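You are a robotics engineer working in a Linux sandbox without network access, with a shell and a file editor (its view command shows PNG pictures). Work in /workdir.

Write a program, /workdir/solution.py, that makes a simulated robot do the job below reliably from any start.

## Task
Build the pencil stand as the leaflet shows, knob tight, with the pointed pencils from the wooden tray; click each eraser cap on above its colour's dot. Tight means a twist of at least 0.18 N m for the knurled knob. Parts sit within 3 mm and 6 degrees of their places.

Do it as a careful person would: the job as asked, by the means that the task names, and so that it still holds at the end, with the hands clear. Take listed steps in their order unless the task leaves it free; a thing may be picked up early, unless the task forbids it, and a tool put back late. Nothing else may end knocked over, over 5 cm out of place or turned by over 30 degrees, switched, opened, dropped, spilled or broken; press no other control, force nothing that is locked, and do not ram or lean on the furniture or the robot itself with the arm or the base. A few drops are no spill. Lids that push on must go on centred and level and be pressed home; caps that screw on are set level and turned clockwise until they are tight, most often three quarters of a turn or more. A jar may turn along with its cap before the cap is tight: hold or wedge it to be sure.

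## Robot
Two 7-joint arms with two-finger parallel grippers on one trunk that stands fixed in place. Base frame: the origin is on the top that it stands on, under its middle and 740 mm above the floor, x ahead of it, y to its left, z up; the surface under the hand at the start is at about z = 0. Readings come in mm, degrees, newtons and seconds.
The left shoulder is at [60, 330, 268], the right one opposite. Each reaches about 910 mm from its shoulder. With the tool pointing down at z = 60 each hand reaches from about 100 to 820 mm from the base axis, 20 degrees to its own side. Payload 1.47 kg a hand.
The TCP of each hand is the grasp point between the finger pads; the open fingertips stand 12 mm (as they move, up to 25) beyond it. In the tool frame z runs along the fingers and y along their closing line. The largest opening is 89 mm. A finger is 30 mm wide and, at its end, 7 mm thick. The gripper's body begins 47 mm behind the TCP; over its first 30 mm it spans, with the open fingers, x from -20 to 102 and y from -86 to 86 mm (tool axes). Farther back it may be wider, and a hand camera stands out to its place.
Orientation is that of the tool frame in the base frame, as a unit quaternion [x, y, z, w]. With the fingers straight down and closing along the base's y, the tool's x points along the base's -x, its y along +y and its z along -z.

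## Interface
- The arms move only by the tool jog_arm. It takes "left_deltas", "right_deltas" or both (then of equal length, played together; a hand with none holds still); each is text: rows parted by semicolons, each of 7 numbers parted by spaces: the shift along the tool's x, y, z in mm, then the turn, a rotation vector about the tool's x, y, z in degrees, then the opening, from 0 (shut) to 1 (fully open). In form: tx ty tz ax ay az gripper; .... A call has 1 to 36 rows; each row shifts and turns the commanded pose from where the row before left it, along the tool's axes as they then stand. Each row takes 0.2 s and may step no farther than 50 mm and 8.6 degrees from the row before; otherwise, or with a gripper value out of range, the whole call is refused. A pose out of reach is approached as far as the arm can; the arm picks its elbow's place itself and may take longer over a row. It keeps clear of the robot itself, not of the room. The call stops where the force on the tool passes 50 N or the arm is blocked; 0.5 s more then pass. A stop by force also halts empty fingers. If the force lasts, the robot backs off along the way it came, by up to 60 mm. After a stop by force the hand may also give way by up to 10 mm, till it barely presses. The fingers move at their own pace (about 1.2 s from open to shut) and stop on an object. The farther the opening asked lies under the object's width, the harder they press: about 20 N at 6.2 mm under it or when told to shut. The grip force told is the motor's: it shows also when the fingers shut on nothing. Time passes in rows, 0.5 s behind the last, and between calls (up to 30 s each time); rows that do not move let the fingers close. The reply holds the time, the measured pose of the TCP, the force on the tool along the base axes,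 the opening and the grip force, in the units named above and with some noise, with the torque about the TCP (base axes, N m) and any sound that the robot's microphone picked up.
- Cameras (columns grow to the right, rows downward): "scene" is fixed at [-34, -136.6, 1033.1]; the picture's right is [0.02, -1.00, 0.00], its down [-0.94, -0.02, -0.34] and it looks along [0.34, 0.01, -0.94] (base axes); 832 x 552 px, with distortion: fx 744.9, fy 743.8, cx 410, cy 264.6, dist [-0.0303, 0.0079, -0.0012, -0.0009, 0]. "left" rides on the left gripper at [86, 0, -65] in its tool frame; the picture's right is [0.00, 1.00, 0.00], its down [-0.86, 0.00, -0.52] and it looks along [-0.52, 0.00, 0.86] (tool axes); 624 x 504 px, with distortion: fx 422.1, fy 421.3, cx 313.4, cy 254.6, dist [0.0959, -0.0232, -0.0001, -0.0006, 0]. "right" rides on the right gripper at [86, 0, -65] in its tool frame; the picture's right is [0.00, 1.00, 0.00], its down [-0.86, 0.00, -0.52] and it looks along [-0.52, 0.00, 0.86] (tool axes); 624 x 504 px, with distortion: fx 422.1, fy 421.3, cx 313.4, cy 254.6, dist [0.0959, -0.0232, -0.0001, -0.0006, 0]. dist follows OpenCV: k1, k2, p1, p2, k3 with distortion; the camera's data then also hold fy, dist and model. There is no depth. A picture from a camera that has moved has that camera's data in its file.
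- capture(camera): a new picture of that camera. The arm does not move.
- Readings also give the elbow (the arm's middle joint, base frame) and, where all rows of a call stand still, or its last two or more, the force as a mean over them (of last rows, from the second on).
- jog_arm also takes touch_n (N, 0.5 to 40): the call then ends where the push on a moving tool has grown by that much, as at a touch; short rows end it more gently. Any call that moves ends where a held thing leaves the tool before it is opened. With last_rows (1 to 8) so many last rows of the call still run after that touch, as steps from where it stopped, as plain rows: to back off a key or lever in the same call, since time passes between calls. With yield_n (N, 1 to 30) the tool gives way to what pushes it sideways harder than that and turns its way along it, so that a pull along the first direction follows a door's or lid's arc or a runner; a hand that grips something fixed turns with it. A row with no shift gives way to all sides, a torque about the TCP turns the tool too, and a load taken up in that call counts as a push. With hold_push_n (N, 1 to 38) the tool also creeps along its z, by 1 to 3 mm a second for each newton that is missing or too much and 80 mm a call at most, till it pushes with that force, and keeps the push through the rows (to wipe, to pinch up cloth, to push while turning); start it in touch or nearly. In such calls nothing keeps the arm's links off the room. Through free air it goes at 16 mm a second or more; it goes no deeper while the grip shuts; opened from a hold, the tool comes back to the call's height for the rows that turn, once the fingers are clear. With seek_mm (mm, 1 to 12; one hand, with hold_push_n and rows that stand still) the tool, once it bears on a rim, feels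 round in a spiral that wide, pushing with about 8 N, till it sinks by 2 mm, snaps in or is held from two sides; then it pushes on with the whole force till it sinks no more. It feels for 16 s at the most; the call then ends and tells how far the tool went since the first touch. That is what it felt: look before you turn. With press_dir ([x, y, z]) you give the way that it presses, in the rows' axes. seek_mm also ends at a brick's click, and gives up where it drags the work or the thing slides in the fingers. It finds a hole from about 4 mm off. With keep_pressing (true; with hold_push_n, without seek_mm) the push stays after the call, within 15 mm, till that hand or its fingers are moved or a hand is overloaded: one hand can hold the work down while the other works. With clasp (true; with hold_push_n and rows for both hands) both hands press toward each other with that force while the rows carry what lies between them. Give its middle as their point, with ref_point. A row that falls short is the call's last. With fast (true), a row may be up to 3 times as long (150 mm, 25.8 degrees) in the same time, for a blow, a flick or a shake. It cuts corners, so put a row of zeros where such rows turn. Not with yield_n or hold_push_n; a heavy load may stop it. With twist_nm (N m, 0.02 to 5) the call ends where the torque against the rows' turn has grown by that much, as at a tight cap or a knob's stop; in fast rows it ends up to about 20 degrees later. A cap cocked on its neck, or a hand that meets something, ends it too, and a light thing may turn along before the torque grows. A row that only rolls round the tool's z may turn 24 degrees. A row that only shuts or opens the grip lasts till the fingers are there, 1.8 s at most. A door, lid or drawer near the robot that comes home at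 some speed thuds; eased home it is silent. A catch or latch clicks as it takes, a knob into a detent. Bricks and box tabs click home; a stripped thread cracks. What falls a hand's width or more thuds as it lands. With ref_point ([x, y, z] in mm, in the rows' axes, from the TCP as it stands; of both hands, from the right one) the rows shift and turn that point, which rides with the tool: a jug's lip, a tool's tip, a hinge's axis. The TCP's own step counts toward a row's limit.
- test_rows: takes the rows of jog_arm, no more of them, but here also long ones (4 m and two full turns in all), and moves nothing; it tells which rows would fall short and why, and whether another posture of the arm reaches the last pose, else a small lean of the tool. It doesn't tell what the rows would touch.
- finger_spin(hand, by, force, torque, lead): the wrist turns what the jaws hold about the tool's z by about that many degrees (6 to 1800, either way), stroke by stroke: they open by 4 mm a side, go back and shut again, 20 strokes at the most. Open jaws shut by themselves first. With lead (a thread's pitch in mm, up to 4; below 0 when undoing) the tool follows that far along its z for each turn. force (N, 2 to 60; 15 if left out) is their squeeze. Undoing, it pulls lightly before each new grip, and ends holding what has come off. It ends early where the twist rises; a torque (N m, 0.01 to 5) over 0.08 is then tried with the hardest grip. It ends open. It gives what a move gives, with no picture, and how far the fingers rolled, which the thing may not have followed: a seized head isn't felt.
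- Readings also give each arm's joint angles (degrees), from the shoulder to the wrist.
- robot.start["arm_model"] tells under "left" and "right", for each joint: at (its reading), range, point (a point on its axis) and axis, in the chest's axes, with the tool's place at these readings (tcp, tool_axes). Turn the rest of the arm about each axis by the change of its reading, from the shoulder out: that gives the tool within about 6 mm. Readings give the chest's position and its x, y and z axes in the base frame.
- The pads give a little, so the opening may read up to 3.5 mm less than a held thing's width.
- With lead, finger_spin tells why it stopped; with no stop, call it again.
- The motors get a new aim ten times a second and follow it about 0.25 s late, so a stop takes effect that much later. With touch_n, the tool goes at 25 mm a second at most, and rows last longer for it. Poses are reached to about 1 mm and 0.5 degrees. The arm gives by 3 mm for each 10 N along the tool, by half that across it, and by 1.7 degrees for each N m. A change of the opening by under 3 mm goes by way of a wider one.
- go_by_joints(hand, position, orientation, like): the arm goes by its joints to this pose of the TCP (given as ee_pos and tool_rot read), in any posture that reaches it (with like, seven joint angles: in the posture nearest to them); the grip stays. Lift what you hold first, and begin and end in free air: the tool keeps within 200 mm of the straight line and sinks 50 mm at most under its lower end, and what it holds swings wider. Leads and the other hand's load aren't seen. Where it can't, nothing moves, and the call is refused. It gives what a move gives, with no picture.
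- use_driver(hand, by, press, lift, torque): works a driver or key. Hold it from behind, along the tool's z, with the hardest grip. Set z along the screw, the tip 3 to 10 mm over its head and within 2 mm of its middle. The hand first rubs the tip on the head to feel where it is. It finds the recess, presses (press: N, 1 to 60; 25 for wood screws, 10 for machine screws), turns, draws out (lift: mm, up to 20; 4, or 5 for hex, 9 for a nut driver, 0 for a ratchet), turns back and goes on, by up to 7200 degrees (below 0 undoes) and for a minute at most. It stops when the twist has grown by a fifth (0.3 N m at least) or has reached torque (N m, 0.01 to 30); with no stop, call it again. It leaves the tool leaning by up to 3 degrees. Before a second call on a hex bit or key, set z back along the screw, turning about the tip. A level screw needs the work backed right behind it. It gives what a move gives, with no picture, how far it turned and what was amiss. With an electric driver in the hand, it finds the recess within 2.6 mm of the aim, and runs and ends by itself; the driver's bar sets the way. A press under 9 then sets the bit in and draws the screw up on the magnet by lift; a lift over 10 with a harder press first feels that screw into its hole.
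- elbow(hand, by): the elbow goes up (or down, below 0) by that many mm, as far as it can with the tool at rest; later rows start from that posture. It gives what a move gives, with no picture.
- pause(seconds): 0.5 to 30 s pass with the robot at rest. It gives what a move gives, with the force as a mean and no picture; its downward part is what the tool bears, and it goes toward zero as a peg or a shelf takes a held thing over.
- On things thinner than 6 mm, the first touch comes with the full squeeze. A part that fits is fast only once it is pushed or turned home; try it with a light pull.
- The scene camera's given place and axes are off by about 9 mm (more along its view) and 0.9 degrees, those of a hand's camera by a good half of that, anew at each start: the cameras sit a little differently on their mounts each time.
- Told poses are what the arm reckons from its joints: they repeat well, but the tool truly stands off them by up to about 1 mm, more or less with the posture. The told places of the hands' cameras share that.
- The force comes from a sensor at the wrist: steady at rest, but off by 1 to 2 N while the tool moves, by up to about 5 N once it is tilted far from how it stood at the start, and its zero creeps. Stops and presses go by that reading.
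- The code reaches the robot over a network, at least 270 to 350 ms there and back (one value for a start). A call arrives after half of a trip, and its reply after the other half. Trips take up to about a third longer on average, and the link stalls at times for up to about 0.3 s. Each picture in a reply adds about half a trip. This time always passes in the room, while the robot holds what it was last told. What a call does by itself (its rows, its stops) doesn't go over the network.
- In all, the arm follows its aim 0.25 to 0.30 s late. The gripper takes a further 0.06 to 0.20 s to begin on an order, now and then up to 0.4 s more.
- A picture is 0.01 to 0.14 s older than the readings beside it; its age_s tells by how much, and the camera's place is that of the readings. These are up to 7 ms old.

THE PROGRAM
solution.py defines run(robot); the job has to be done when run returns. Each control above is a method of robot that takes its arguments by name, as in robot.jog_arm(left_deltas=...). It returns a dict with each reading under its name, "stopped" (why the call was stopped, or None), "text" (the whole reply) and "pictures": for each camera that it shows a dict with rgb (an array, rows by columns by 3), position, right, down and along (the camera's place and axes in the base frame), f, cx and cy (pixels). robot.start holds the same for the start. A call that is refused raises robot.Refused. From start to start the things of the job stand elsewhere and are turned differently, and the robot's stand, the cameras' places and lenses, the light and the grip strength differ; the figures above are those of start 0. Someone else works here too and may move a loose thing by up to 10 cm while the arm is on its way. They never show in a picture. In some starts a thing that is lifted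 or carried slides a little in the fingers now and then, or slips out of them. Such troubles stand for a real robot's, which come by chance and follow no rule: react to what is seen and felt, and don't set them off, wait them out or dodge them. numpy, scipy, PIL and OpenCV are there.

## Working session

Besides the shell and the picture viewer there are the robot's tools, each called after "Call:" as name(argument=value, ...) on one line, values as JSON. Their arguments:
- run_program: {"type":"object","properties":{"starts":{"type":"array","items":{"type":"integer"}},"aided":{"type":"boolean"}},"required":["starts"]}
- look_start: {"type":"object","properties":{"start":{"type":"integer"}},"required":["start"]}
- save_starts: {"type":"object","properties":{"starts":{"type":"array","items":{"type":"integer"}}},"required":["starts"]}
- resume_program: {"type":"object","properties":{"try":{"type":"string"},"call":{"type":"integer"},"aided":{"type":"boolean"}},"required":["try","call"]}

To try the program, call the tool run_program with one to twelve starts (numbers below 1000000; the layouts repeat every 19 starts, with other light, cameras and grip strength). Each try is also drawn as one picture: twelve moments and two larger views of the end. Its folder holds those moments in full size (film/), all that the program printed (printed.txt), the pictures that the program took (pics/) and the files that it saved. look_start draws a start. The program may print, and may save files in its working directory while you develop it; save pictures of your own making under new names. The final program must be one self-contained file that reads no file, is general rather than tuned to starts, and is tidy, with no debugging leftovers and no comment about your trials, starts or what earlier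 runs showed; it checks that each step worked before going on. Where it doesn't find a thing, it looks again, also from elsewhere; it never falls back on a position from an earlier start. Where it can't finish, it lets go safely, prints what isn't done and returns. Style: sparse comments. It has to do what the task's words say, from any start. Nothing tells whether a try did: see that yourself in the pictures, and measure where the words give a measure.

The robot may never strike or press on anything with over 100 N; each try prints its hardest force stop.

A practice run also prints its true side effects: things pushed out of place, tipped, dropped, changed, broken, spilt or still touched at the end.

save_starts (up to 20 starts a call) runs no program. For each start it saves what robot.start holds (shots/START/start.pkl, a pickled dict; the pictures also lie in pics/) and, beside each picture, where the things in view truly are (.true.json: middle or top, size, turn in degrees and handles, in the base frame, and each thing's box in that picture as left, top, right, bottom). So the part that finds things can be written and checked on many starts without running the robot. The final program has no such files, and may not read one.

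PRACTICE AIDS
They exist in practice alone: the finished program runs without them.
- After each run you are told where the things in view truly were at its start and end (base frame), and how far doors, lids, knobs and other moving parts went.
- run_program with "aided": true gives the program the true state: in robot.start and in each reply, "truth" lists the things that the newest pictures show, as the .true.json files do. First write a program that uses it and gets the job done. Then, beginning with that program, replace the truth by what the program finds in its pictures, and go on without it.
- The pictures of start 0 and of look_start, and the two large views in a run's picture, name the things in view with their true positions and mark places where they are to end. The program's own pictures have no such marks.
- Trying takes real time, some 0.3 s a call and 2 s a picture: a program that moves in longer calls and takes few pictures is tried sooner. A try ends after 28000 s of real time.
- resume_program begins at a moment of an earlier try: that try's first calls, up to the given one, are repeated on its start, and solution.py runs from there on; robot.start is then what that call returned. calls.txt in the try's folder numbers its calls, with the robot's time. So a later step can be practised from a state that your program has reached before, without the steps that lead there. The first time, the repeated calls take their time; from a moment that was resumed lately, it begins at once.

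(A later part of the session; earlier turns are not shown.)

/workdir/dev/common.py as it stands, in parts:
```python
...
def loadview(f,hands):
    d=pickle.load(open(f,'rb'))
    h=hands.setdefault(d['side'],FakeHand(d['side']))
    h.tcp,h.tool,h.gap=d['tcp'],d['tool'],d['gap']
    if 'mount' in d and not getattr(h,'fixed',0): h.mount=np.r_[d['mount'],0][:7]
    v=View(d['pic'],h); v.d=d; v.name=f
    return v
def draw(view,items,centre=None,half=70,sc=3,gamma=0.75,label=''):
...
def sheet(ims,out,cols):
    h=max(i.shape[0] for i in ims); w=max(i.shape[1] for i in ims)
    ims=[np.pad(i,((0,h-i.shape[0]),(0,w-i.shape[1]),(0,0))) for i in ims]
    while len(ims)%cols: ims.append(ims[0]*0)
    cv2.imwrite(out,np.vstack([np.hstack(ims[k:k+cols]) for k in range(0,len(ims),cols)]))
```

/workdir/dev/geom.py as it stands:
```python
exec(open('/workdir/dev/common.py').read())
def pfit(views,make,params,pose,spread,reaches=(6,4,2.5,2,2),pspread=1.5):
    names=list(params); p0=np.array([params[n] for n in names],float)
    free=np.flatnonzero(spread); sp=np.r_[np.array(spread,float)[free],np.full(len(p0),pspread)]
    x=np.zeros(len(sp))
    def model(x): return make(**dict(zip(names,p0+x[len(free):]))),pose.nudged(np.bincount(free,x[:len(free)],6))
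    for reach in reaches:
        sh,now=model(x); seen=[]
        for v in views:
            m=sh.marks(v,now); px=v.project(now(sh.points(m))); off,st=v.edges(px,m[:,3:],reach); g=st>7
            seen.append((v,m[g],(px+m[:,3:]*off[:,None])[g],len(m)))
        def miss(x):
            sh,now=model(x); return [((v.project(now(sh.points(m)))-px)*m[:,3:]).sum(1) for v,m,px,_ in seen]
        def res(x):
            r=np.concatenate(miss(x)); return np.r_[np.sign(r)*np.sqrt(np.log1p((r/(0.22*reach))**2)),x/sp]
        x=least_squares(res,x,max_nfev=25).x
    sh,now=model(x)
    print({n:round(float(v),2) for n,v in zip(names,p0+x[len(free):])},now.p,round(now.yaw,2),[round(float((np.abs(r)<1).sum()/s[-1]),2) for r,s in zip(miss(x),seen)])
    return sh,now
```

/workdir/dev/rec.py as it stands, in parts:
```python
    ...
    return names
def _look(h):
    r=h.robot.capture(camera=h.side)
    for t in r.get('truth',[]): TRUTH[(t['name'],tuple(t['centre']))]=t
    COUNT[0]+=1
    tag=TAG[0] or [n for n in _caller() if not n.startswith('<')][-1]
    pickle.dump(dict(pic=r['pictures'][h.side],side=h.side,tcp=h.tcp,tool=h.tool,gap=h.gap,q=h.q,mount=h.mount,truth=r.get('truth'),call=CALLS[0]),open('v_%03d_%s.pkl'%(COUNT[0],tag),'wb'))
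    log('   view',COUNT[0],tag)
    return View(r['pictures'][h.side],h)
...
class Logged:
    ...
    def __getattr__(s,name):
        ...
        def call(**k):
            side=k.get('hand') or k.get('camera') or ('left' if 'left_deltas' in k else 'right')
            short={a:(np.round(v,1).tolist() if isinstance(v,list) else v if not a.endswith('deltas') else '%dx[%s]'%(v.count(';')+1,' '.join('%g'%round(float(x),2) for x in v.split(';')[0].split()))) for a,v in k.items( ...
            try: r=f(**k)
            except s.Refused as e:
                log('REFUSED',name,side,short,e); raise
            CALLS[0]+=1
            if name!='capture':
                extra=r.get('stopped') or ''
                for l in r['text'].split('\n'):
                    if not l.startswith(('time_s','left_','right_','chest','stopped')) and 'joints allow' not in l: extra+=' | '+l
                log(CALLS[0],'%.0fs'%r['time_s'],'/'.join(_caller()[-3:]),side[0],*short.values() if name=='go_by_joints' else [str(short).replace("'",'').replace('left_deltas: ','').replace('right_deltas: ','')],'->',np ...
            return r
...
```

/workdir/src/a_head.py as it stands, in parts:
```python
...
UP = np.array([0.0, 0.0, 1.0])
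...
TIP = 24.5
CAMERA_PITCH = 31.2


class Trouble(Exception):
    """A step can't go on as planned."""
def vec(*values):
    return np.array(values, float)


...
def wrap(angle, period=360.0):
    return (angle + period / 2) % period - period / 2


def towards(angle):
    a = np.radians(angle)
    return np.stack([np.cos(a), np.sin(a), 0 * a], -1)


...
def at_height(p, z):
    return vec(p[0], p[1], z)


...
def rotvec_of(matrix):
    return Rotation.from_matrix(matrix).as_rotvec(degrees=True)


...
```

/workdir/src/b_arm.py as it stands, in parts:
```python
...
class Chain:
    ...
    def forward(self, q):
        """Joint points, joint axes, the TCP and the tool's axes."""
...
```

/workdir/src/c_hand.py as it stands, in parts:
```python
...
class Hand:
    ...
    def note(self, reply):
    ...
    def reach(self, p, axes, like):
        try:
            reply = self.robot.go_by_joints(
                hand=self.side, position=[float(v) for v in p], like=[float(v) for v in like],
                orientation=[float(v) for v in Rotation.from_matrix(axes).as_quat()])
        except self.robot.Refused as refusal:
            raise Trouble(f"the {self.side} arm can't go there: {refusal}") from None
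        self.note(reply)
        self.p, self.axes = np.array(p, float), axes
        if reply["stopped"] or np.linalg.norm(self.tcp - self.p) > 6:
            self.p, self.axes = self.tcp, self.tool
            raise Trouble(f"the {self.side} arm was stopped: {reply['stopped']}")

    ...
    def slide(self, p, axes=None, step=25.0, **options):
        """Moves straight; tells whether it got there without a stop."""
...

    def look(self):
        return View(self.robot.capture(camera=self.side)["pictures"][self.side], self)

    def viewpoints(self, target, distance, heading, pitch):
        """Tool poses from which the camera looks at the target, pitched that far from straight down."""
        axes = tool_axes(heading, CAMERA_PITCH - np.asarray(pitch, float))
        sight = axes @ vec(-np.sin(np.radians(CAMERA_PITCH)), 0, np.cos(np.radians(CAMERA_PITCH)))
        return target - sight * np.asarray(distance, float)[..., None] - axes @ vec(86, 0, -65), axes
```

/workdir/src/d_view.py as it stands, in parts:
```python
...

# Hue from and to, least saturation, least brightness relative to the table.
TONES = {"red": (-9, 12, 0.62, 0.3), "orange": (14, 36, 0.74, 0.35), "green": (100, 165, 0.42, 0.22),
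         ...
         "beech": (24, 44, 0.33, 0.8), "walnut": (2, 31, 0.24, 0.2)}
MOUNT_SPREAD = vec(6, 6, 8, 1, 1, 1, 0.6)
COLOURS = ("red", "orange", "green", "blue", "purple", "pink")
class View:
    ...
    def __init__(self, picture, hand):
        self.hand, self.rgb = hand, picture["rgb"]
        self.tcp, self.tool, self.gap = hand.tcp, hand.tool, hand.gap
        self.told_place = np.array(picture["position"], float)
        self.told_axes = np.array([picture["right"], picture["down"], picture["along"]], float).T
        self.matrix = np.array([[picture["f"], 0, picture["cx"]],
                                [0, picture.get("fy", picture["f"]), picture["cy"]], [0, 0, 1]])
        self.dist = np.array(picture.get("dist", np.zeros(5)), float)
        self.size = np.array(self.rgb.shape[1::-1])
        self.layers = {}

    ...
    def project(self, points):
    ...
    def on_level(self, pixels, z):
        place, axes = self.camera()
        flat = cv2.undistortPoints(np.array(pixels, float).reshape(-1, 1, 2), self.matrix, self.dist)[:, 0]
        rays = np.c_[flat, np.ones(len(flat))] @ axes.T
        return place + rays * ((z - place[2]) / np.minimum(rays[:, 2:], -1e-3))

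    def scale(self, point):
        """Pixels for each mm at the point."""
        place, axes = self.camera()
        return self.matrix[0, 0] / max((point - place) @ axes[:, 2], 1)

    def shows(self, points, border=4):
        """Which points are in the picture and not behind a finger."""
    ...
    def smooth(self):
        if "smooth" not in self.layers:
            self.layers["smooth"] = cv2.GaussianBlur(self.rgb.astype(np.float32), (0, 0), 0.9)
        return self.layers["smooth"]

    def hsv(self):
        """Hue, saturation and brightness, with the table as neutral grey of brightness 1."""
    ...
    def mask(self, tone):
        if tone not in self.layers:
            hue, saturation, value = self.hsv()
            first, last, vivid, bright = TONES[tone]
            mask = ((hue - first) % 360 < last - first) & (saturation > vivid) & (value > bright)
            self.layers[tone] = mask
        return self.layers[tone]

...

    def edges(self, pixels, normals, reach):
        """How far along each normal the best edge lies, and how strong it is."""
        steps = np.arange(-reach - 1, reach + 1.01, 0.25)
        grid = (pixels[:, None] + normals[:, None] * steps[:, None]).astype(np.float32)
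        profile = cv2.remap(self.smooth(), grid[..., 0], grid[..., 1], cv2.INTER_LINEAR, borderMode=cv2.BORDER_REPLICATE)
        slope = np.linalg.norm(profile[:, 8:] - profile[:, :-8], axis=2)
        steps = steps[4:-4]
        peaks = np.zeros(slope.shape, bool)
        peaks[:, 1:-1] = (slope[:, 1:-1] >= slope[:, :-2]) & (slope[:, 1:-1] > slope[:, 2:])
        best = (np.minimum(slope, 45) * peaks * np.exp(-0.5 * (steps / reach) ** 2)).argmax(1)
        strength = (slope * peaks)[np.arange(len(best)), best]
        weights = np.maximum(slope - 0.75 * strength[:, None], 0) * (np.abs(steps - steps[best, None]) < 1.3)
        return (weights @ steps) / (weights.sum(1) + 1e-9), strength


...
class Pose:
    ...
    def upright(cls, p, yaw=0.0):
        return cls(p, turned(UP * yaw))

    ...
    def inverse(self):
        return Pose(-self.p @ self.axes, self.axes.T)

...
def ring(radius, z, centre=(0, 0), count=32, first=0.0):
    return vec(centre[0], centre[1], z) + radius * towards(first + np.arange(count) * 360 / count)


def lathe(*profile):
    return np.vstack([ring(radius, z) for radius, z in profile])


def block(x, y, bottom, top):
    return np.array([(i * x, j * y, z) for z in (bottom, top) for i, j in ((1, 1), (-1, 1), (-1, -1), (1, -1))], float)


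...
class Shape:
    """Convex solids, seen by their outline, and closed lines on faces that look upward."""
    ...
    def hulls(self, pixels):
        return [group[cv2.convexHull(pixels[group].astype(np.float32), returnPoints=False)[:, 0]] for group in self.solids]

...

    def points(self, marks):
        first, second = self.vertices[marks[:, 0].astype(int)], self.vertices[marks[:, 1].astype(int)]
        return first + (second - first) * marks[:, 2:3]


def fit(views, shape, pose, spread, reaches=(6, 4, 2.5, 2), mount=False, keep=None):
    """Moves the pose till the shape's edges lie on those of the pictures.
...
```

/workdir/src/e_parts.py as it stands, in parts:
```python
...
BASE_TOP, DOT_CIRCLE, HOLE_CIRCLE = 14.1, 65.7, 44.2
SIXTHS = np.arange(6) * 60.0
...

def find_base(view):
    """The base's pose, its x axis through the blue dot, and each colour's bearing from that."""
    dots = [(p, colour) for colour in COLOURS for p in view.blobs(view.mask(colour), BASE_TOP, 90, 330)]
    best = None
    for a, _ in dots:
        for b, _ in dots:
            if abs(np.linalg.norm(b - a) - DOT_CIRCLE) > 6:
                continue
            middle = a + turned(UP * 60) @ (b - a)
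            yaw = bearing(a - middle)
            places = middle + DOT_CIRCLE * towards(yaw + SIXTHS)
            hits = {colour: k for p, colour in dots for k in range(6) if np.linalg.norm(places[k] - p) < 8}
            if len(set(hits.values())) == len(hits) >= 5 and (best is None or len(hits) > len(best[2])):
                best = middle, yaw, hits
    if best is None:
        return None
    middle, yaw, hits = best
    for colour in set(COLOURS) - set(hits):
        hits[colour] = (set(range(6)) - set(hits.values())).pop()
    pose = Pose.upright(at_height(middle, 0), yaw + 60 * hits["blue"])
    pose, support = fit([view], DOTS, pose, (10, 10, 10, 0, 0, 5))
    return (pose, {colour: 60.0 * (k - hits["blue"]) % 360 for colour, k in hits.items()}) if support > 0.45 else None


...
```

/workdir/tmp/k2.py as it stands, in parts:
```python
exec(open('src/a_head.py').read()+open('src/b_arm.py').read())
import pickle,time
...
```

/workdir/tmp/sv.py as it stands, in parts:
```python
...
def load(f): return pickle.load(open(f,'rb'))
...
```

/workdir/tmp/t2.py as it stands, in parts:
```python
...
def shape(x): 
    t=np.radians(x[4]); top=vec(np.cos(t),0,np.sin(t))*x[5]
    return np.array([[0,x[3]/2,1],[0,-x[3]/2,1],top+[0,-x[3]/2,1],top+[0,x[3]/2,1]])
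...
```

```bash
cd /workdir && python3 - <<'E'
def sub(f,a,b,n=1):
    s=open(f).read(); assert a in s,(f,a); open(f,'w').write(s.replace(a,b,n))
sub('src/c_hand.py','''        except self.robot.Refused as refusal:
            raise Trouble(f"the {self.side} arm can't go there: {refusal}") from None
        self.note(reply)
''','''        except self.robot.Refused:
            way = np.linspace(self.q, like, 2 + int(np.abs(like - self.q).max() / 15))[1:-1]
            stops = [*zip(*self.chain.forward(way)[2:]), (p, axes)] if len(way) else [(p, axes)]
            if not all(self.slide(*stop) for stop in stops):
                raise Trouble(f"the {self.side} arm can't go to {np.round(p)}") from None
            return
        self.note(reply)
''')
sub('src/d_view.py','''        self.hand, self.rgb = hand, picture["rgb"]
        self.tcp, self.tool, self.gap = hand.tcp, hand.tool, hand.gap
        self.told_place = np.array(picture["position"], float)
        self.told_axes = np.array([picture["right"], picture["down"], picture["along"]], float).T
''','''        self.hand, self.rgb, self.gap = hand, picture["rgb"], hand.gap
        self.told_place = np.array(picture["position"], float)
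        self.told_axes = np.array([picture["right"], picture["down"], picture["along"]], float).T
        self.tool = self.told_axes @ CAMERA_AXES.T
        self.tcp = self.told_place - self.tool @ CAMERA_PLACE
''')
sub('src/a_head.py','''CAMERA_PITCH = 31.2
''','''CAMERA_PLACE, CAMERA_PITCH = np.array([86.0, 0.0, -65.0]), 31.2
CAMERA_AXES = Rotation.from_euler("zy", [90, -CAMERA_PITCH], degrees=True).as_matrix()
''')
sub('src/c_hand.py','''        sight = axes @ vec(-np.sin(np.radians(CAMERA_PITCH)), 0, np.cos(np.radians(CAMERA_PITCH)))
        return target - sight * np.asarray(distance, float)[..., None] - axes @ vec(86, 0, -65), axes''',
'''        return target - (axes @ CAMERA_AXES[:, 2]) * np.asarray(distance, float)[..., None] - axes @ CAMERA_PLACE, axes''')
sub('src/g_cell.py','axes @ vec(86, 0, -65)','axes @ CAMERA_PLACE')
sub('src/d_view.py','''    def edges(self, pixels''','''    def grain(self):
        """The direction of the edge at each pixel, as a complex number of twice its angle; near 0 where none is."""
        if "grain" not in self.layers:
            slope = cv2.Sobel(self.smooth(), -1, 1, 0) / 8 + 1j * cv2.Sobel(self.smooth(), -1, 0, 1) / 8
            self.layers["grain"] = ((slope ** 2).sum(2) / ((np.abs(slope) ** 2).sum(2) + 25)).astype(np.complex64)
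        return self.layers["grain"]

    def at(self, layer, pixels):
        columns, rows = np.moveaxis(np.clip(np.round(pixels).astype(int), 0, self.size - 1), -1, 0)
        return layer[rows, columns]

    def edges(self, pixels''')
s=open('src/d_view.py').read()
s+='''

def search(views, shape, poses, radius):
    """Tries the poses at every level shift within the radius; gives the score and the place of each, best first."""
    step = 2.0 / max(view.scale(poses[0].p) for view in views)
    grid = np.array(np.meshgrid(*[np.arange(-radius, radius + step, step)] * 2)).reshape(2, -1).T
    found = []
    for pose in poses:
        scores = []
        for view in views:
            marks = shape.marks(view, pose)
            if len(marks) >= 8:
                points = pose(shape.points(marks))
                pixels = view.project(points)
                slopes = np.stack([view.project(points + way) - pixels for way in np.eye(3)[:2]])
                grain = view.at(view.grain(), pixels + np.tensordot(grid, slopes, 1))
                scores.append((grain @ (marks[:, 3] - 1j * marks[:, 4]) ** 2).real / len(marks))
        if scores:
            score = np.mean(scores, 0)
            found.append((score.max(), Pose(pose.p + np.r_[grid[score.argmax()], 0], pose.axes)))
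    return sorted(found, key=lambda entry: -entry[0])
'''
s=s.replace('''    def points(self, marks):''','''    def cover(self, view, pose, inset):
        """The pixels within the outline, kept that far from it; a negative inset gives those just outside."""
        pixels = view.project(pose(self.vertices))
        corner, pad = np.floor(pixels.min(0)) - 20, int(round(abs(inset) * view.scale(pose.p)))
        canvas = np.zeros((np.clip(np.ptp(pixels, axis=0), 0, 1500) + 42).astype(int)[::-1], np.uint8)
        for hull in self.hulls(pixels):
            cv2.fillConvexPoly(canvas, np.round(pixels[hull] - corner).astype(np.int32), 1)
        kernel = cv2.getStructuringElement(cv2.MORPH_ELLIPSE, (2 * pad + 1,) * 2)
        if inset < 0:
            near = cv2.dilate(canvas, kernel)
            canvas = cv2.dilate(near, kernel) - near
        else:
            canvas = cv2.erode(canvas, kernel)
        spots = np.argwhere(canvas)[:, ::-1] + corner
        return spots[((spots >= 0) & (spots < view.size)).all(1)]

    def points(self, marks):''')
open('src/d_view.py','w').write(s)
sub('src/e_parts.py','''def find_base(view):''','''def hexagon(across, z):
    return ring(across / np.sqrt(3), z, count=6, first=30)


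def disc(plate, top, hole):
    holes = [ring(hole, plate, HOLE_CIRCLE * towards(a)) for a in SIXTHS]
    return Shape([lathe((56.2, 0), (56.2, plate)), lathe((17, plate), (17, top))], [*holes, hexagon(21.1, top)])


def tube(top):
    return Shape([lathe((15.3, 0), (15.3, top))], [ring(12.8, top)])


class Kind:
    """A kind of part. Its frame stands under its middle; period is the turn after which it looks the same."""

    def __init__(self, name, shape, tone, period, width):
        self.name, self.shape, self.tone, self.period, self.width = name, shape, tone, period, width
        self.radius, self.height = np.hypot(*shape.vertices[:, :2].T).max(), shape.vertices[:, 2].max()


SOCKET = Kind("socket disc", disc(13.7, 28, 8), "walnut", 60, 34)
SPACER = Kind("brass spacer", tube(26), "brass", 0, 30.6)
GUIDE = Kind("guide disc", disc(11.8, 26, 4.75), "beech", 60, 34)
COLLAR = Kind("top collar", tube(20), "black", 0, 30.6)
KNOB = Kind("knob", Shape([lathe((15.6, 0), (15.6, 15.8)), lathe((3, 16), (3, 25))], [ring(2.6, 25), ring(14.8, 16)]),
            "brass", 0, 31.5)
SIGN = Kind("sign", Shape([lathe((9, 0), (9, 12.5)), block(18.8, 2.2, 13.3, 38.8)]), "white", 180, 4.4)
CAP_SHAPE = Shape([np.vstack([lathe((6, 0), (6.3, 13.7)), ring(1, 0) * vec(6.4, 1.2, 0) + 26 * UP])])
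CAPS = [Kind(f"{colour} cap", CAP_SHAPE, colour, 180, 12.5) for colour in COLOURS]
PENCIL = Kind("pencil", Shape([lathe((0.3, 0), (3.85, 23), (3.85, 168), (3.4, 190))]), "yellow", 0, 7.4)


def find_base(view):''')
E
cat > tmp/cs.py <<'E'
exec(open('/workdir/dev/common.py').read())
K={'socket-disc':SOCKET,'brass-spacer':SPACER,'guide-disc':GUIDE,'top-collar':COLLAR,'knurled-knob':KNOB,'small-sign':SIGN,**{k.tone:k for k in CAPS}}
out={}; ims=[]
for s in (2,7,10,12,18):
    run=f'runs/007_start{s}'; hands={}; vs=[loadview(f,hands) for f in sorted(glob.glob(run+'/v_*.pkl'))]
    T=pickle.load(open(run+'/truth.pkl','rb'))
    for sd,m in T['mounts'].items(): hands[sd].mount=m
    if s==2: v=vs[-1]; print('toolcheck',v.tcp-v.d['tcp'],rotvec_of(v.tool.T@v.d['tool']))
    for n,p in T['things']:
        k=K[n]; cv=[v for v in vs if v.name.endswith('_%s.pkl'%n)]
        if not cv: continue
        yaws=np.arange(0,k.period or 1,{60:5,180:12,0:1}[k.period])
        t=time.time()
        r=max((search(cv,k.shape,[Pose.upright(at_height(p,z),y) for y in yaws],10)[0] for z in ((0,10) if k in CAPS else (0,))),key=lambda e:e[0])
        pose,sup=fit(cv,k.shape,r[1],(3,3,1,0,0,8 if k.period else 0),(4,2.5,2))
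        print(s,n,'%.2f %.2f'%(r[0],sup),pose.p,pose.p[:2]-p[:2],'%.0f'%pose.yaw,'%.2fs'%(time.time()-t)) if sup<0.75 or r[0]<0.6 else None
        ims.append(draw(cv[-1],[(k.shape,pose)],pose(vec(0,0,13)),*((140,0.5) if k.radius>50 else (56,1.25)),label='%d %.2f %.2f'%(s,r[0],sup)))
        out[s,n]=pose.p,pose.axes,sup
pickle.dump(out,open('tmp/poses.pkl','wb')); sheet(ims,'tmp/a.png',12)
E
python3 tmp/cs.py
```

```text
toolcheck [-1.27 -1.01 -0.84] [ 0.04 -0.   -0.08]
2 knurled-knob 0.82 0.69 [397.37 -21.15  -1.2 ] [ 0.37 -0.15] 0 0.08s
7 knurled-knob 0.81 0.73 [395.58  51.25  -0.67] [-0.42 -0.75] 0 0.08s
7 small-sign 0.46 0.89 [473.45 145.14  -0.27] [ 0.45 -0.86] 148 0.12s
10 small-sign 0.51 0.74 [560.07 327.49  -0.19] [ 0.07 -0.51] 102 0.12s
10 pink 0.27 0.23 [516.37 152.05   1.42] [11.34 -1.52] -11 0.14s
12 small-sign 0.56 0.80 [114.85 508.77   0.07] [-1.15 -0.23] 28 0.13s
18 knurled-knob 0.81 0.66 [414.44 144.49  -0.87] [1.44 0.49] 0 0.08s
18 small-sign 0.60 0.81 [377.03 364.29  -0.54] [2.03 0.29] -2 0.12s
```

View /workdir/tmp/a.png

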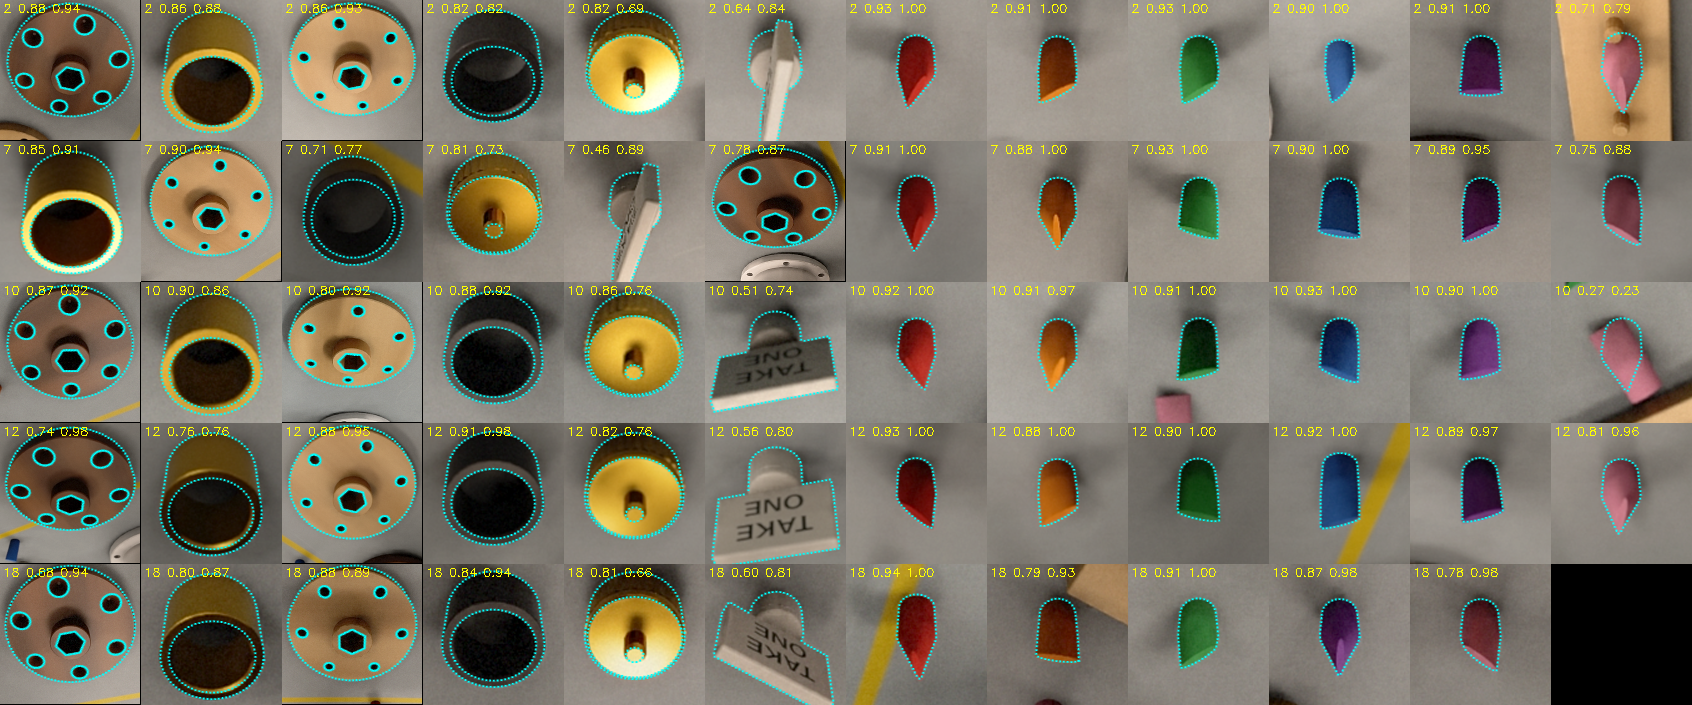

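```bash
cd /workdir && cat > tmp/cs2.py <<'E'
exec(open('/workdir/dev/common.py').read())
K={'socket-disc':SOCKET,'brass-spacer':SPACER,'guide-disc':GUIDE,'top-collar':COLLAR,'knurled-knob':KNOB,'small-sign':SIGN,**{k.tone:k for k in CAPS}}
P=pickle.load(open('tmp/poses.pkl','rb')); st={}; dd=[]
for s in (2,7,10,12,18):
    run=f'runs/007_start{s}'; hands={}; vs=[loadview(f,hands) for f in sorted(glob.glob(run+'/v_*.pkl'))]
    T=pickle.load(open(run+'/truth.pkl','rb'))
    for sd,m in T['mounts'].items(): hands[sd].mount=m
    for sd in hands:
        d=np.array([np.r_[v.tool.T@(v.tcp-v.d['tcp']),rotvec_of(v.tool.T@v.d['tool'])] for v in vs if v.hand.side==sd]); print(s,sd,np.median(d,0),d.std(0))
    for v in vs:
        H=np.stack(v.hsv(),-1)
        for n,k in K.items():
            if (s,n) not in P or P[s,n][2]<0.6: continue
            pose=Pose(*P[s,n][:2])
            if not v.shows(pose(k.shape.vertices)).all() or v.scale(pose.p)<0.75: continue
            px=v.at(H,k.shape.cover(v,pose,1.5))
            px[:,0]=wrap(px[:,0]-(0 if k.tone not in('green','blue','purple','pink') else 180))+(0 if k.tone not in('green','blue','purple') else 180)
            if k.tone=='pink': px[:,0]=wrap(px[:,0]+180)
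            st.setdefault(n,[]).append(np.percentile(px,[20,50,80],axis=0))
        v.layers={}
for n,a in st.items():
    a=np.array(a); print('%-13s'%n,len(a),*['%s lo %s med %s hi %s |'%(c,np.percentile(a[:,0,i],[4,50]).round(2 if i else 0),np.percentile(a[:,1,i],[4,96]).round(2 if i else 0),np.percentile(a[:,2,i],[50,96]).round(2 if i else 0)) for i,c in enumerate('HSV')])
E
python3 tmp/cs2.py
```

```text
2 right [ 1.04 -0.33  1.13 -0.   -0.09 -0.08] [0.84 0.78 0.48 0.04 0.08 0.06]
2 left [ 0.53  0.18  0.32 -0.02 -0.06 -0.03] [0.35 0.39 0.34 0.06 0.07 0.09]
7 left [ 0.38  0.12  0.27 -0.03 -0.03 -0.03] [0.38 0.4  0.31 0.08 0.08 0.12]
7 right [ 0.62  0.53  1.14  0.02 -0.06 -0.09] [0.93 0.91 0.37 0.06 0.12 0.1 ]
10 left [ 0.66 -0.08  0.3   0.06 -0.07  0.03] [0.35 0.44 0.29 0.07 0.07 0.07]
10 right [-0.05 -0.24  1.28  0.03 -0.07 -0.02] [1.2  1.26 0.47 0.09 0.1  0.09]
12 right [ 0.35  0.63  1.8   0.06 -0.15 -0.06] [1.45 1.12 0.5  0.12 0.12 0.07]
12 left [ 0.24 -0.48  0.4  -0.02 -0.08 -0.04] [0.63 0.57 0.29 0.09 0.09 0.11]
18 left [ 0.7   0.13  0.33 -0.05 -0.14  0.03] [0.62 0.59 0.35 0.1  0.16 0.08]
18 right [ 0.88  0.45  1.23 -0.06 -0.14  0.03] [1.06 0.9  0.49 0.1  0.14 0.09]
brass-spacer  35 H lo [19. 27.] med [28. 39.] hi [40. 42.] | S lo [0.16 0.74] med [0.66 0.92] hi [0.93 0.96] | V lo [0.07 0.19] med [0.23 0.62] hi [0.72 1.05] |
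knurled-knob  49 H lo [28. 36.] med [35. 43.] hi [41. 53.] | S lo [0.53 0.8 ] med [0.78 0.94] hi [0.93 0.96] | V lo [0.37 0.56] med [0.54 1.7 ] hi [1.41 2.01] |
small-sign    33 H lo [27. 30.] med [29. 35.] hi [34. 38.] | S lo [0.08 0.12] med [0.1  0.19] hi [0.17 0.21] | V lo [0.52 0.68] med [0.67 1.38] hi [1.35 1.65] |
socket-disc   25 H lo [17. 19.] med [20. 23.] hi [23. 25.] | S lo [0.24 0.44] med [0.4  0.71] hi [0.65 0.78] | V lo [0.18 0.37] med [0.52 0.86] hi [0.83 0.98] |
red           60 H lo [1. 1.] med [1. 3.] hi [3. 4.] | S lo [0.52 0.87] med [0.83 0.95] hi [0.94 0.97] | V lo [0.43 0.62] med [0.54 1.22] hi [1.08 1.33] |
green         59 H lo [115. 121.] med [120. 125.] hi [123. 125.] | S lo [0.2  0.67] med [0.57 0.83] hi [0.8  0.86] | V lo [0.17 0.38] med [0.23 0.77] hi [0.68 0.89] |
blue          37 H lo [218. 220.] med [219. 224.] hi [225. 228.] | S lo [0.29 0.79] med [0.71 0.88] hi [0.88 0.9 ] | V lo [0.3  0.42] med [0.43 0.87] hi [0.74 1.03] |
purple        58 H lo [279. 281.] med [281. 293.] hi [284. 298.] | S lo [0.36 0.63] med [0.57 0.79] hi [0.74 0.82] | V lo [0.21 0.41] med [0.3  0.92] hi [0.79 1.07] |
pink          49 H lo [-18. -16.] med [-18.  -6.] hi [-11.   2.] | S lo [0.32 0.44] med [0.42 0.66] hi [0.57 0.71] | V lo [0.5  0.73] med [0.61 1.48] hi [1.25 1.66] |
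guide-disc    28 H lo [29. 30.] med [30. 31.] hi [32. 32.] | S lo [0.44 0.49] med [0.47 0.56] hi [0.58 0.68] | V lo [0.63 1.02] med [1.08 1.43] hi [1.42 1.57] |
orange        53 H lo [12. 19.] med [16. 27.] hi [26. 28.] | S lo [0.61 0.92] med [0.86 0.97] hi [0.97 0.98] | V lo [0.47 0.63] med [0.58 1.3 ] hi [1.09 1.57] |
top-collar    51 H lo [-36.  10.] med [21. 30.] hi [43. 74.] | S lo [0.05 0.11] med [0.1  0.27] hi [0.28 0.4 ] | V lo [0.02 0.03] med [0.04 0.41] hi [0.23 0.56] |
```

```bash
cd /workdir && cat > tmp/g4.py <<'E'
exec(open('/workdir/dev/geom.py').read())
for s in (0,7):
    st=pickle.load(open(f'shots/{s}/start.pkl','rb'))
    for sd in ('left','right'):
        R=Rotation.from_quat(st[sd+'_tool_rot']).as_matrix(); pic=st['pictures'][sd]
        print(R.T@(np.array(pic['position'])-st[sd+'_ee_pos']),rotvec_of((R@CAMERA_AXES).T@np.array([pic['right'],pic['down'],pic['along']]).T))
ims=[]
for s in (2,10,18):
    run=f'runs/007_start{s}'; hands={}; vs=[loadview(f,hands) for f in sorted(glob.glob(run+'/v_*.pkl'))]
    T=pickle.load(open(run+'/truth.pkl','rb'))
    for sd,m in T['mounts'].items(): hands[sd].mount=m
    pen=np.array([t['centre'] for t in T['truth'] if 'pencil' in t['name']]); c=pen.mean(0); yaw={2:-11,10:19,18:-9}[s]
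    def tray(a,b,h,w): return Shape([block(a,b,0,h)],[block(a-w,b-w,h,h)[:4]])
    tv=[v for v in vs if v.shows(c[None])[0] and v.hand.side=='right' and ('tray' in v.name or 'sv' in v.name)]
    par=dict(a=75,b=134,h=36,w=5)
    p=search(tv,tray(**par),[Pose.upright(at_height(c,0),yaw)],10)[0][1]
    sh,p=pfit(tv,tray,par,p,(3,3,0,0,0,2),(8,6,4,2,2),3); print(p.inverse()(pen).T)
    if s!=18: ims.append(draw(tv[-1],[(sh,p)],sc=1.3))
    for v in vs:
        if 'sv' not in v.name: continue
        n,lab,stats,cen=cv2.connectedComponentsWithStats(v.mask('beech').astype(np.uint8))
        got=None
        for i in range(1,n):
            if stats[i,4]>2000:
                pts=v.on_level(np.argwhere(lab==i)[:,::-1],10)[:,:2].astype(np.float32); r=cv2.minAreaRect(pts)
                if 170<max(r[1])<220 and min(r[1])<50: got=r
        if got: break
    c=vec(*got[0],0); yaw=got[2]+(90 if got[1][0]<got[1][1] else 0); print(got)
    def board(a,b,h,pitch,r,top): return Shape([block(a,b,0,h)],[ring(r,top,(pitch*(k-2.5),0)) for k in range(6)])
    bv=[v for v in vs if v.shows(c[None],30)[0] and v.hand.side=='left']; bv.sort(key=lambda v:-v.scale(c))
    sh,p=pfit(bv[:5],board,dict(a=95,b=16,h=10,pitch=30,r=3,top=19),Pose.upright(c,yaw),(3,3,0,0,0,2),(8,6,4,2,2),3)
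    if s!=18: ims.append(draw(bv[0],[(sh,p)],sc=1.3))
sheet(ims,'tmp/a.png',2)
E
python3 tmp/g4.py
```

```text
[ 85.6  -0.1 -64.7] [ 0.02 -0.01 -0.05]
[ 86.47  -1.5  -63.87] [ 0.08  0.03 -0.03]
[ 85.9  -0.2 -64.8] [ 0.1  -0.05  0.05]
[ 87.1  -0.6 -64.1] [ 0.11 -0.04  0.02]
{'a': 75.03, 'b': 134.68, 'h': 34.66, 'w': 4.9} [253.23 -96.42   0.  ] -11.44 [0.51, 0.39, 0.48, 0.55]
[[   0.72    3.14    2.7     1.2     3.9     0.05   25.49]
 [  65.87   33.71  -29.64  -62.59 -126.32 -157.71  210.66]
 [  35.     35.     35.     35.     34.     35.     62.  ]]Traceback (most recent call last):
  File "/workdir/tmp/g4.py", line 28, in <module>
    c=vec(*got[0],0); yaw=got[2]+(90 if got[1][0]<got[1][1] else 0); print(got)
           ~~~^^^
TypeError: 'NoneType' object is not subscriptable
```

View /workdir/tmp/a.png

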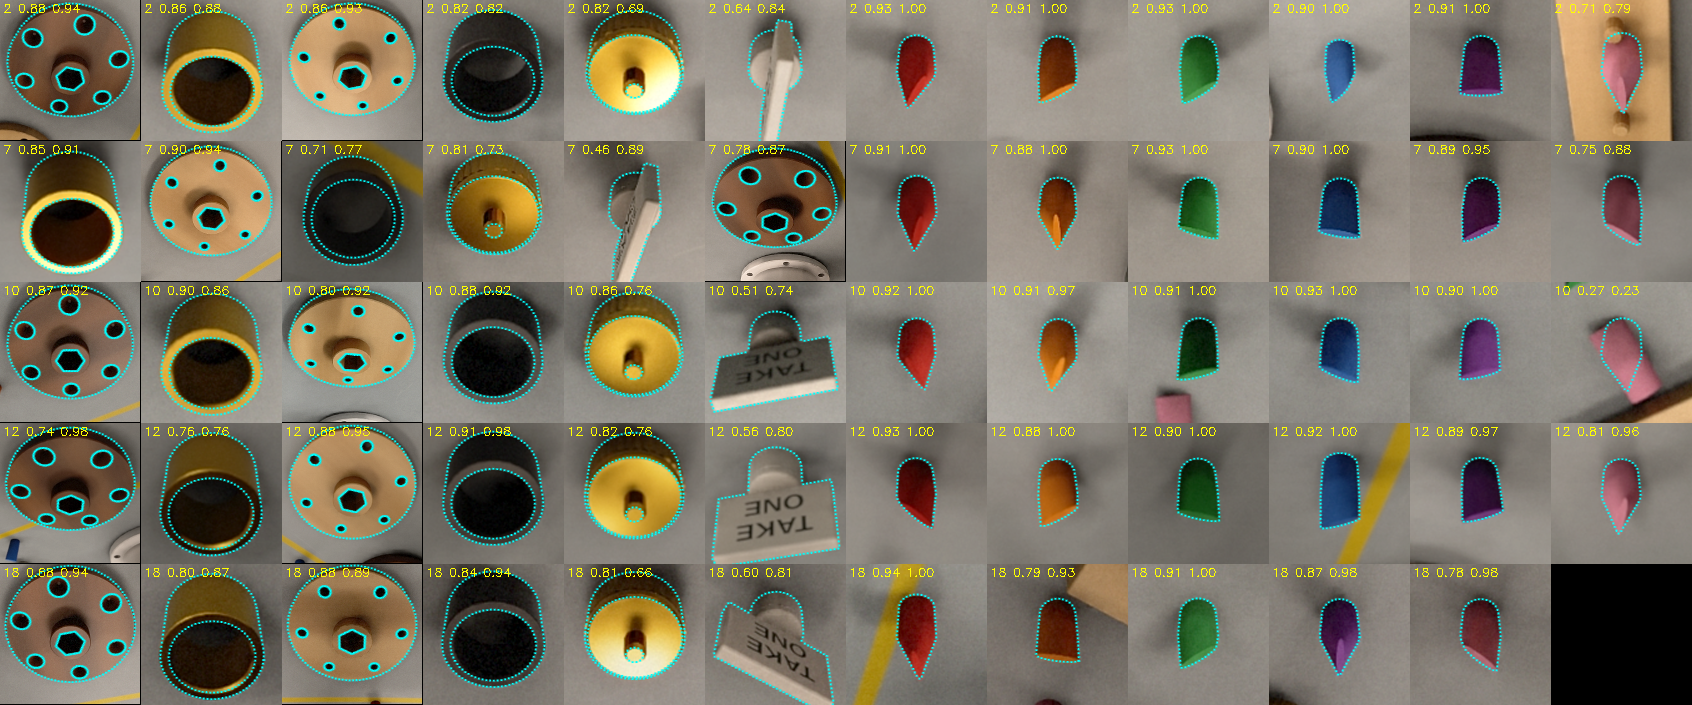

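```bash
cd /workdir && cat > tmp/g5.py <<'E'
exec(open('/workdir/dev/common.py').read())
for s in (2,7,10,12,18):
    run=f'runs/007_start{s}'; hands={}; vs=[loadview(f,hands) for f in sorted(glob.glob(run+'/v_*.pkl'))]
    T=pickle.load(open(run+'/truth.pkl','rb'))
    if s==2: print([t for t in T['truth'] if 'pencil' in t['name'] and 'pointed' not in t['name']])
    for sd in hands:
        d=np.array([v.tcp-v.d['tcp'] for v in vs if v.hand.side==sd]); print(s,sd,np.median(d,0),d.std(0),T['mounts'][sd][6].round(2))
    if s==12:
        for v in vs:
            if v.hand.side=='right': print(v.name[-14:],v.d['tcp'],v.d['q'].round(0),v.tcp-v.d['tcp'])
for s in range(0,19,2):
    st=pickle.load(open(f'shots/{s}/start.pkl','rb')); o=[]
    for sd in ('left','right'):
        R=Rotation.from_quat(st[sd+'_tool_rot']).as_matrix(); pic=st['pictures'][sd]
        o.append(np.array(pic['position'])-R@CAMERA_PLACE-st[sd+'_ee_pos'])
    print(s,*o)
print(pic.keys())
E
python3 tmp/g5.py
```

```text
[{'name': 'pencil stand foot', 'centre': [320.0, 105.0, 62.0], 'size': [152.0, 152.0, 124.0], 'yaw': -90.0, 'tilt': 0, 'foot_top_z': [0.0, 124.0]}]
2 right [-1.27 -0.73 -1.14] [0.44 0.23 0.27] 0.16
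2 left [ 0.49 -0.25 -0.24] [0.29 0.37 0.33] -0.1
7 left [ 0.26 -0.4  -0.25] [0.34 0.45 0.34] -1.07
7 right [-1.05 -0.89 -1.03] [0.39 0.42 0.31] 0.56
10 left [ 0.79 -0.13 -0.3 ] [0.41 0.23 0.23] 0.04
10 right [-0.44 -1.64 -1.13] [0.38 0.36 0.32] 0.02
12 right [ 0.6   1.81 -1.68] [0.45 0.27 0.3 ] 1.54
12 left [-0.46  0.62 -0.39] [0.37 0.41 0.26] -0.21
2/v_001_sv.pkl [383.7 -94.9 345. ] [  26.    9.    3.   87.   12.  112. -156.] [ 0.34  1.81 -1.25]
2/v_002_sv.pkl [207.4 126.2 344.8] [  68.    8.    1.   86.    4.   94. -152.] [ 1.06  1.79 -1.49]
/v_012_cal.pkl [325.1 181.7 134.4] [ 62.  26.   1.  98.  -0.  56. 138.] [ 0.6   1.37 -1.94]
/v_013_cal.pkl [287.  196.7 166.9] [ 70.  15.   3. 114. -38.  42.  85.] [ 1.61  2.05 -1.74]
/v_014_cal.pkl [340.  243.6 144. ] [63. 42.  1. 69. -0. 73.  4.] [ 0.93  1.31 -2.37]
/v_015_cal.pkl [286.6 237.1 213.9] [ 64.  26.   2.  85.   6.  66. -71.] [ 0.31  1.85 -1.89]
/v_016_cal.pkl [284.1 185.6 129.9] [  66.   20.    2.  109.   -7.   46. -137.] [ 0.61  2.11 -1.51]
v_041_tray.pkl [227.9 -59.7 238.6] [  47.  -28.    0.  142.   17.   70. -109.] [-0.01  1.67 -1.63]
v_042_tray.pkl [257.3  -0.  226.6] [ 56. -16.   3. 134.   1.  62. -16.] [ 0.59  2.   -1.68]
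18 left [ 0.76 -0.14 -0.31] [0.41 0.4  0.35] 0.29
18 right [ 0.11 -1.48 -1.31] [0.47 0.39 0.29] 0.72
0 [ 0.4 -0.1 -0.3] [-0.47 -1.5  -1.13]
2 [ 0.1 -0.4 -0.2] [-1.6 -0.7 -1.2]
4 [ 0.1   0.13 -0.1 ] [ 0.  -1.5 -1.1]
6 [ 0.2 -0.1 -0.3] [-0.4  -1.87 -1.4 ]
8 [-0.5   0.43  0.1 ] [ 0.6   0.67 -1.3 ]
10 [ 0.2 -0.1 -0.4] [-0.7  -1.63 -1.2 ]
12 [-0.83 -0.04 -0.27] [ 0.3  1.6 -1.7]
14 [ 0.  -0.2 -0.6] [-0.9 -1.2 -1.1]
16 [ 0.1 -0.3 -0.3] [-1.07 -1.2  -1.13]
18 [ 0.3  -0.03 -0.4 ] [-0.67 -1.57 -1.33]
dict_keys(['position', 'right', 'down', 'along', 'f', 'cx', 'cy', 'fy', 'dist', 'model', 'age_s', 'rgb'])
```

```bash
cd /workdir && python3 - <<'E'
def sub(f,a,b,n=1):
    s=open(f).read(); assert a in s,(f,a); open(f,'w').write(s.replace(a,b,n))
sub('src/d_view.py','''        self.told_place = np.array(picture["position"], float)
''','')
sub('src/d_view.py','''        self.tool = self.told_axes @ CAMERA_AXES.T
        self.tcp = self.told_place - self.tool @ CAMERA_PLACE
''','''        self.tcp, self.tool = hand.tcp, self.told_axes @ CAMERA_AXES.T
        self.told_place = self.tcp + self.tool @ CAMERA_PLACE
''')
sub('src/c_hand.py','''    def look(self):
''','''    def rest(self):
        self.note(self.robot.pause(seconds=0.5))

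    def look(self):
        self.rest()
''')
sub('dev/rec.py','''def _look(h):
''','''def _look(h):
    h.rest()
''')
sub('dev/rec.py',"call=CALLS[0])","call=CALLS[0],new=1)")
sub('dev/rec.py',"if name!='capture':","if name not in ('capture','pause'):")
sub('dev/common.py',"    if 'mount' in d","    if 'new' not in d:\n        p=d['pic']; h.tcp=np.array(p['position'])-np.array([p['right'],p['down'],p['along']]).T@CAMERA_AXES.T@CAMERA_PLACE\n    if 'mount' in d")
s=open('src/d_view.py').read()
i=s.index('# Hue from'); j=s.index('MOUNT_SPREAD')
s=s[:i]+'''# The ranges of hue, saturation and brightness, the last relative to the table's.
TONES = {"red": (-9, 10, 0.62, 2, 0.3, 9), "orange": (11, 36, 0.74, 2, 0.35, 9), "green": (100, 165, 0.42, 2, 0.12, 9),
         "blue": (196, 240, 0.36, 2, 0.2, 9), "purple": (255, 305, 0.3, 2, 0.15, 9), "pink": (-42, 3, 0.24, 0.76, 0.45, 9),
         "brass": (22, 58, 0.55, 2, 0.06, 9), "yellow": (33, 54, 0.68, 2, 0.45, 9), "black": (0, 360, -1, 2, -1, 0.5),
         "beech": (25, 38, 0.35, 0.72, 0.55, 9), "walnut": (11, 28, 0.22, 0.82, 0.12, 1.1),
         "white": (20, 44, 0.075, 0.25, 0.45, 9)}
'''+s[j:]
s=s.replace('''            first, last, vivid, bright = TONES[tone]
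            mask = ((hue - first) % 360 < last - first) & (saturation > vivid) & (value > bright)
            self.layers[tone] = mask
''','''            first, last, pale, vivid, dark, bright = TONES[tone]
            self.layers[tone] = (((hue - first) % 360 <= last - first) & (saturation > pale) & (saturation < vivid)
                                 & (value > dark) & (value < bright))
''')
open('src/d_view.py','w').write(s)
E
python3 -c "
import pickle;d=pickle.load(open('/workdir/runs/007_start2/v_020_brass-spacer.pkl','rb')) if 0 else pickle.load(open(__import__('glob').glob('/workdir/runs/007_start2/v_020*')[0],'rb'));print(d['pic']['right'],d['pic']['position'])"
sed -i "s/if 'pencil' in t\['name'\]\]); c=pen/if 'pointed' in t['name']]); c=pen/; s/if 170<max(r\[1\])<220 and min(r\[1\])<50/if 170<max(r[1])<260 and min(r[1])<50/; s/a=95,b=16,h=10,pitch=30/a=max(got[1])\/2,b=min(got[1])\/2,h=10,pitch=34/; 2,6d" tmp/g4.py; python3 tmp/g4.py
```

```text
[-0.967  -0.2548  0.0046] [ 477.4 -102.   158.5]
{'a': 75.06, 'b': 134.68, 'h': 34.81, 'w': 4.95} [ 243.9  -142.57    0.  ] -11.45 [0.74, 0.78, 0.7]
[[   0.68    3.12    2.69    1.21    3.92    0.07]
 [ 112.96   80.8    17.45  -15.5   -79.23 -110.62]
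 [  35.     35.     35.     35.     34.     35.  ]]
((434.6634826660156, 332.7066650390625), (41.63768768310547, 226.2686767578125), 3.1423964500427246)
{'a': 112.96, 'b': 21.52, 'h': 5.3, 'pitch': 34.48, 'r': 3.26, 'top': 19.04} [437.24 333.09   0.  ] 93.33 [0.18, 0.44, 0.27, 0.63, 0.4]
{'a': 75.12, 'b': 133.94, 'h': 34.37, 'w': 4.83} [ 304.37 -407.52    0.  ] 19.13 [0.69, 0.85, 0.74, 0.67]
[[   0.95    3.4     2.63    0.98    3.04   -0.51]
 [ 119.83   87.23   23.99   -8.25  -72.47 -104.06]
 [  35.     35.     35.     35.     34.     35.  ]]
((469.04583740234375, 129.3179931640625), (224.14134216308594, 38.753562927246094), 88.64813995361328)
{'a': 111.99, 'b': 18.7, 'h': 10.05, 'pitch': 36.66, 'r': 0.65, 'top': 17.6} [470.54 129.68   0.  ] 88.59 [0.73, 0.55, 0.59, 0.76, 0.62]
{'a': 74.78, 'b': 134.11, 'h': 34.83, 'w': 4.85} [ 337.86 -294.59    0.  ] -9.14 [0.72, 0.76, 0.69]
[[  -1.      1.12    0.27   -0.73    1.54   -2.42]
 [ 107.8    75.73   11.78  -19.78  -84.24 -116.27]
 [  35.     35.     35.     35.     34.     35.  ]]
((476.3172912597656, 226.32089233398438), (39.46477508544922, 225.20497131347656), 0.3869156539440155)
{'a': 111.79, 'b': 17.3, 'h': 10.92, 'pitch': 35.58, 'r': 1.67, 'top': 16.5} [476.94 225.72   0.  ] 90.42 [0.36, 0.69, 0.62, 0.23, 0.16]
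```

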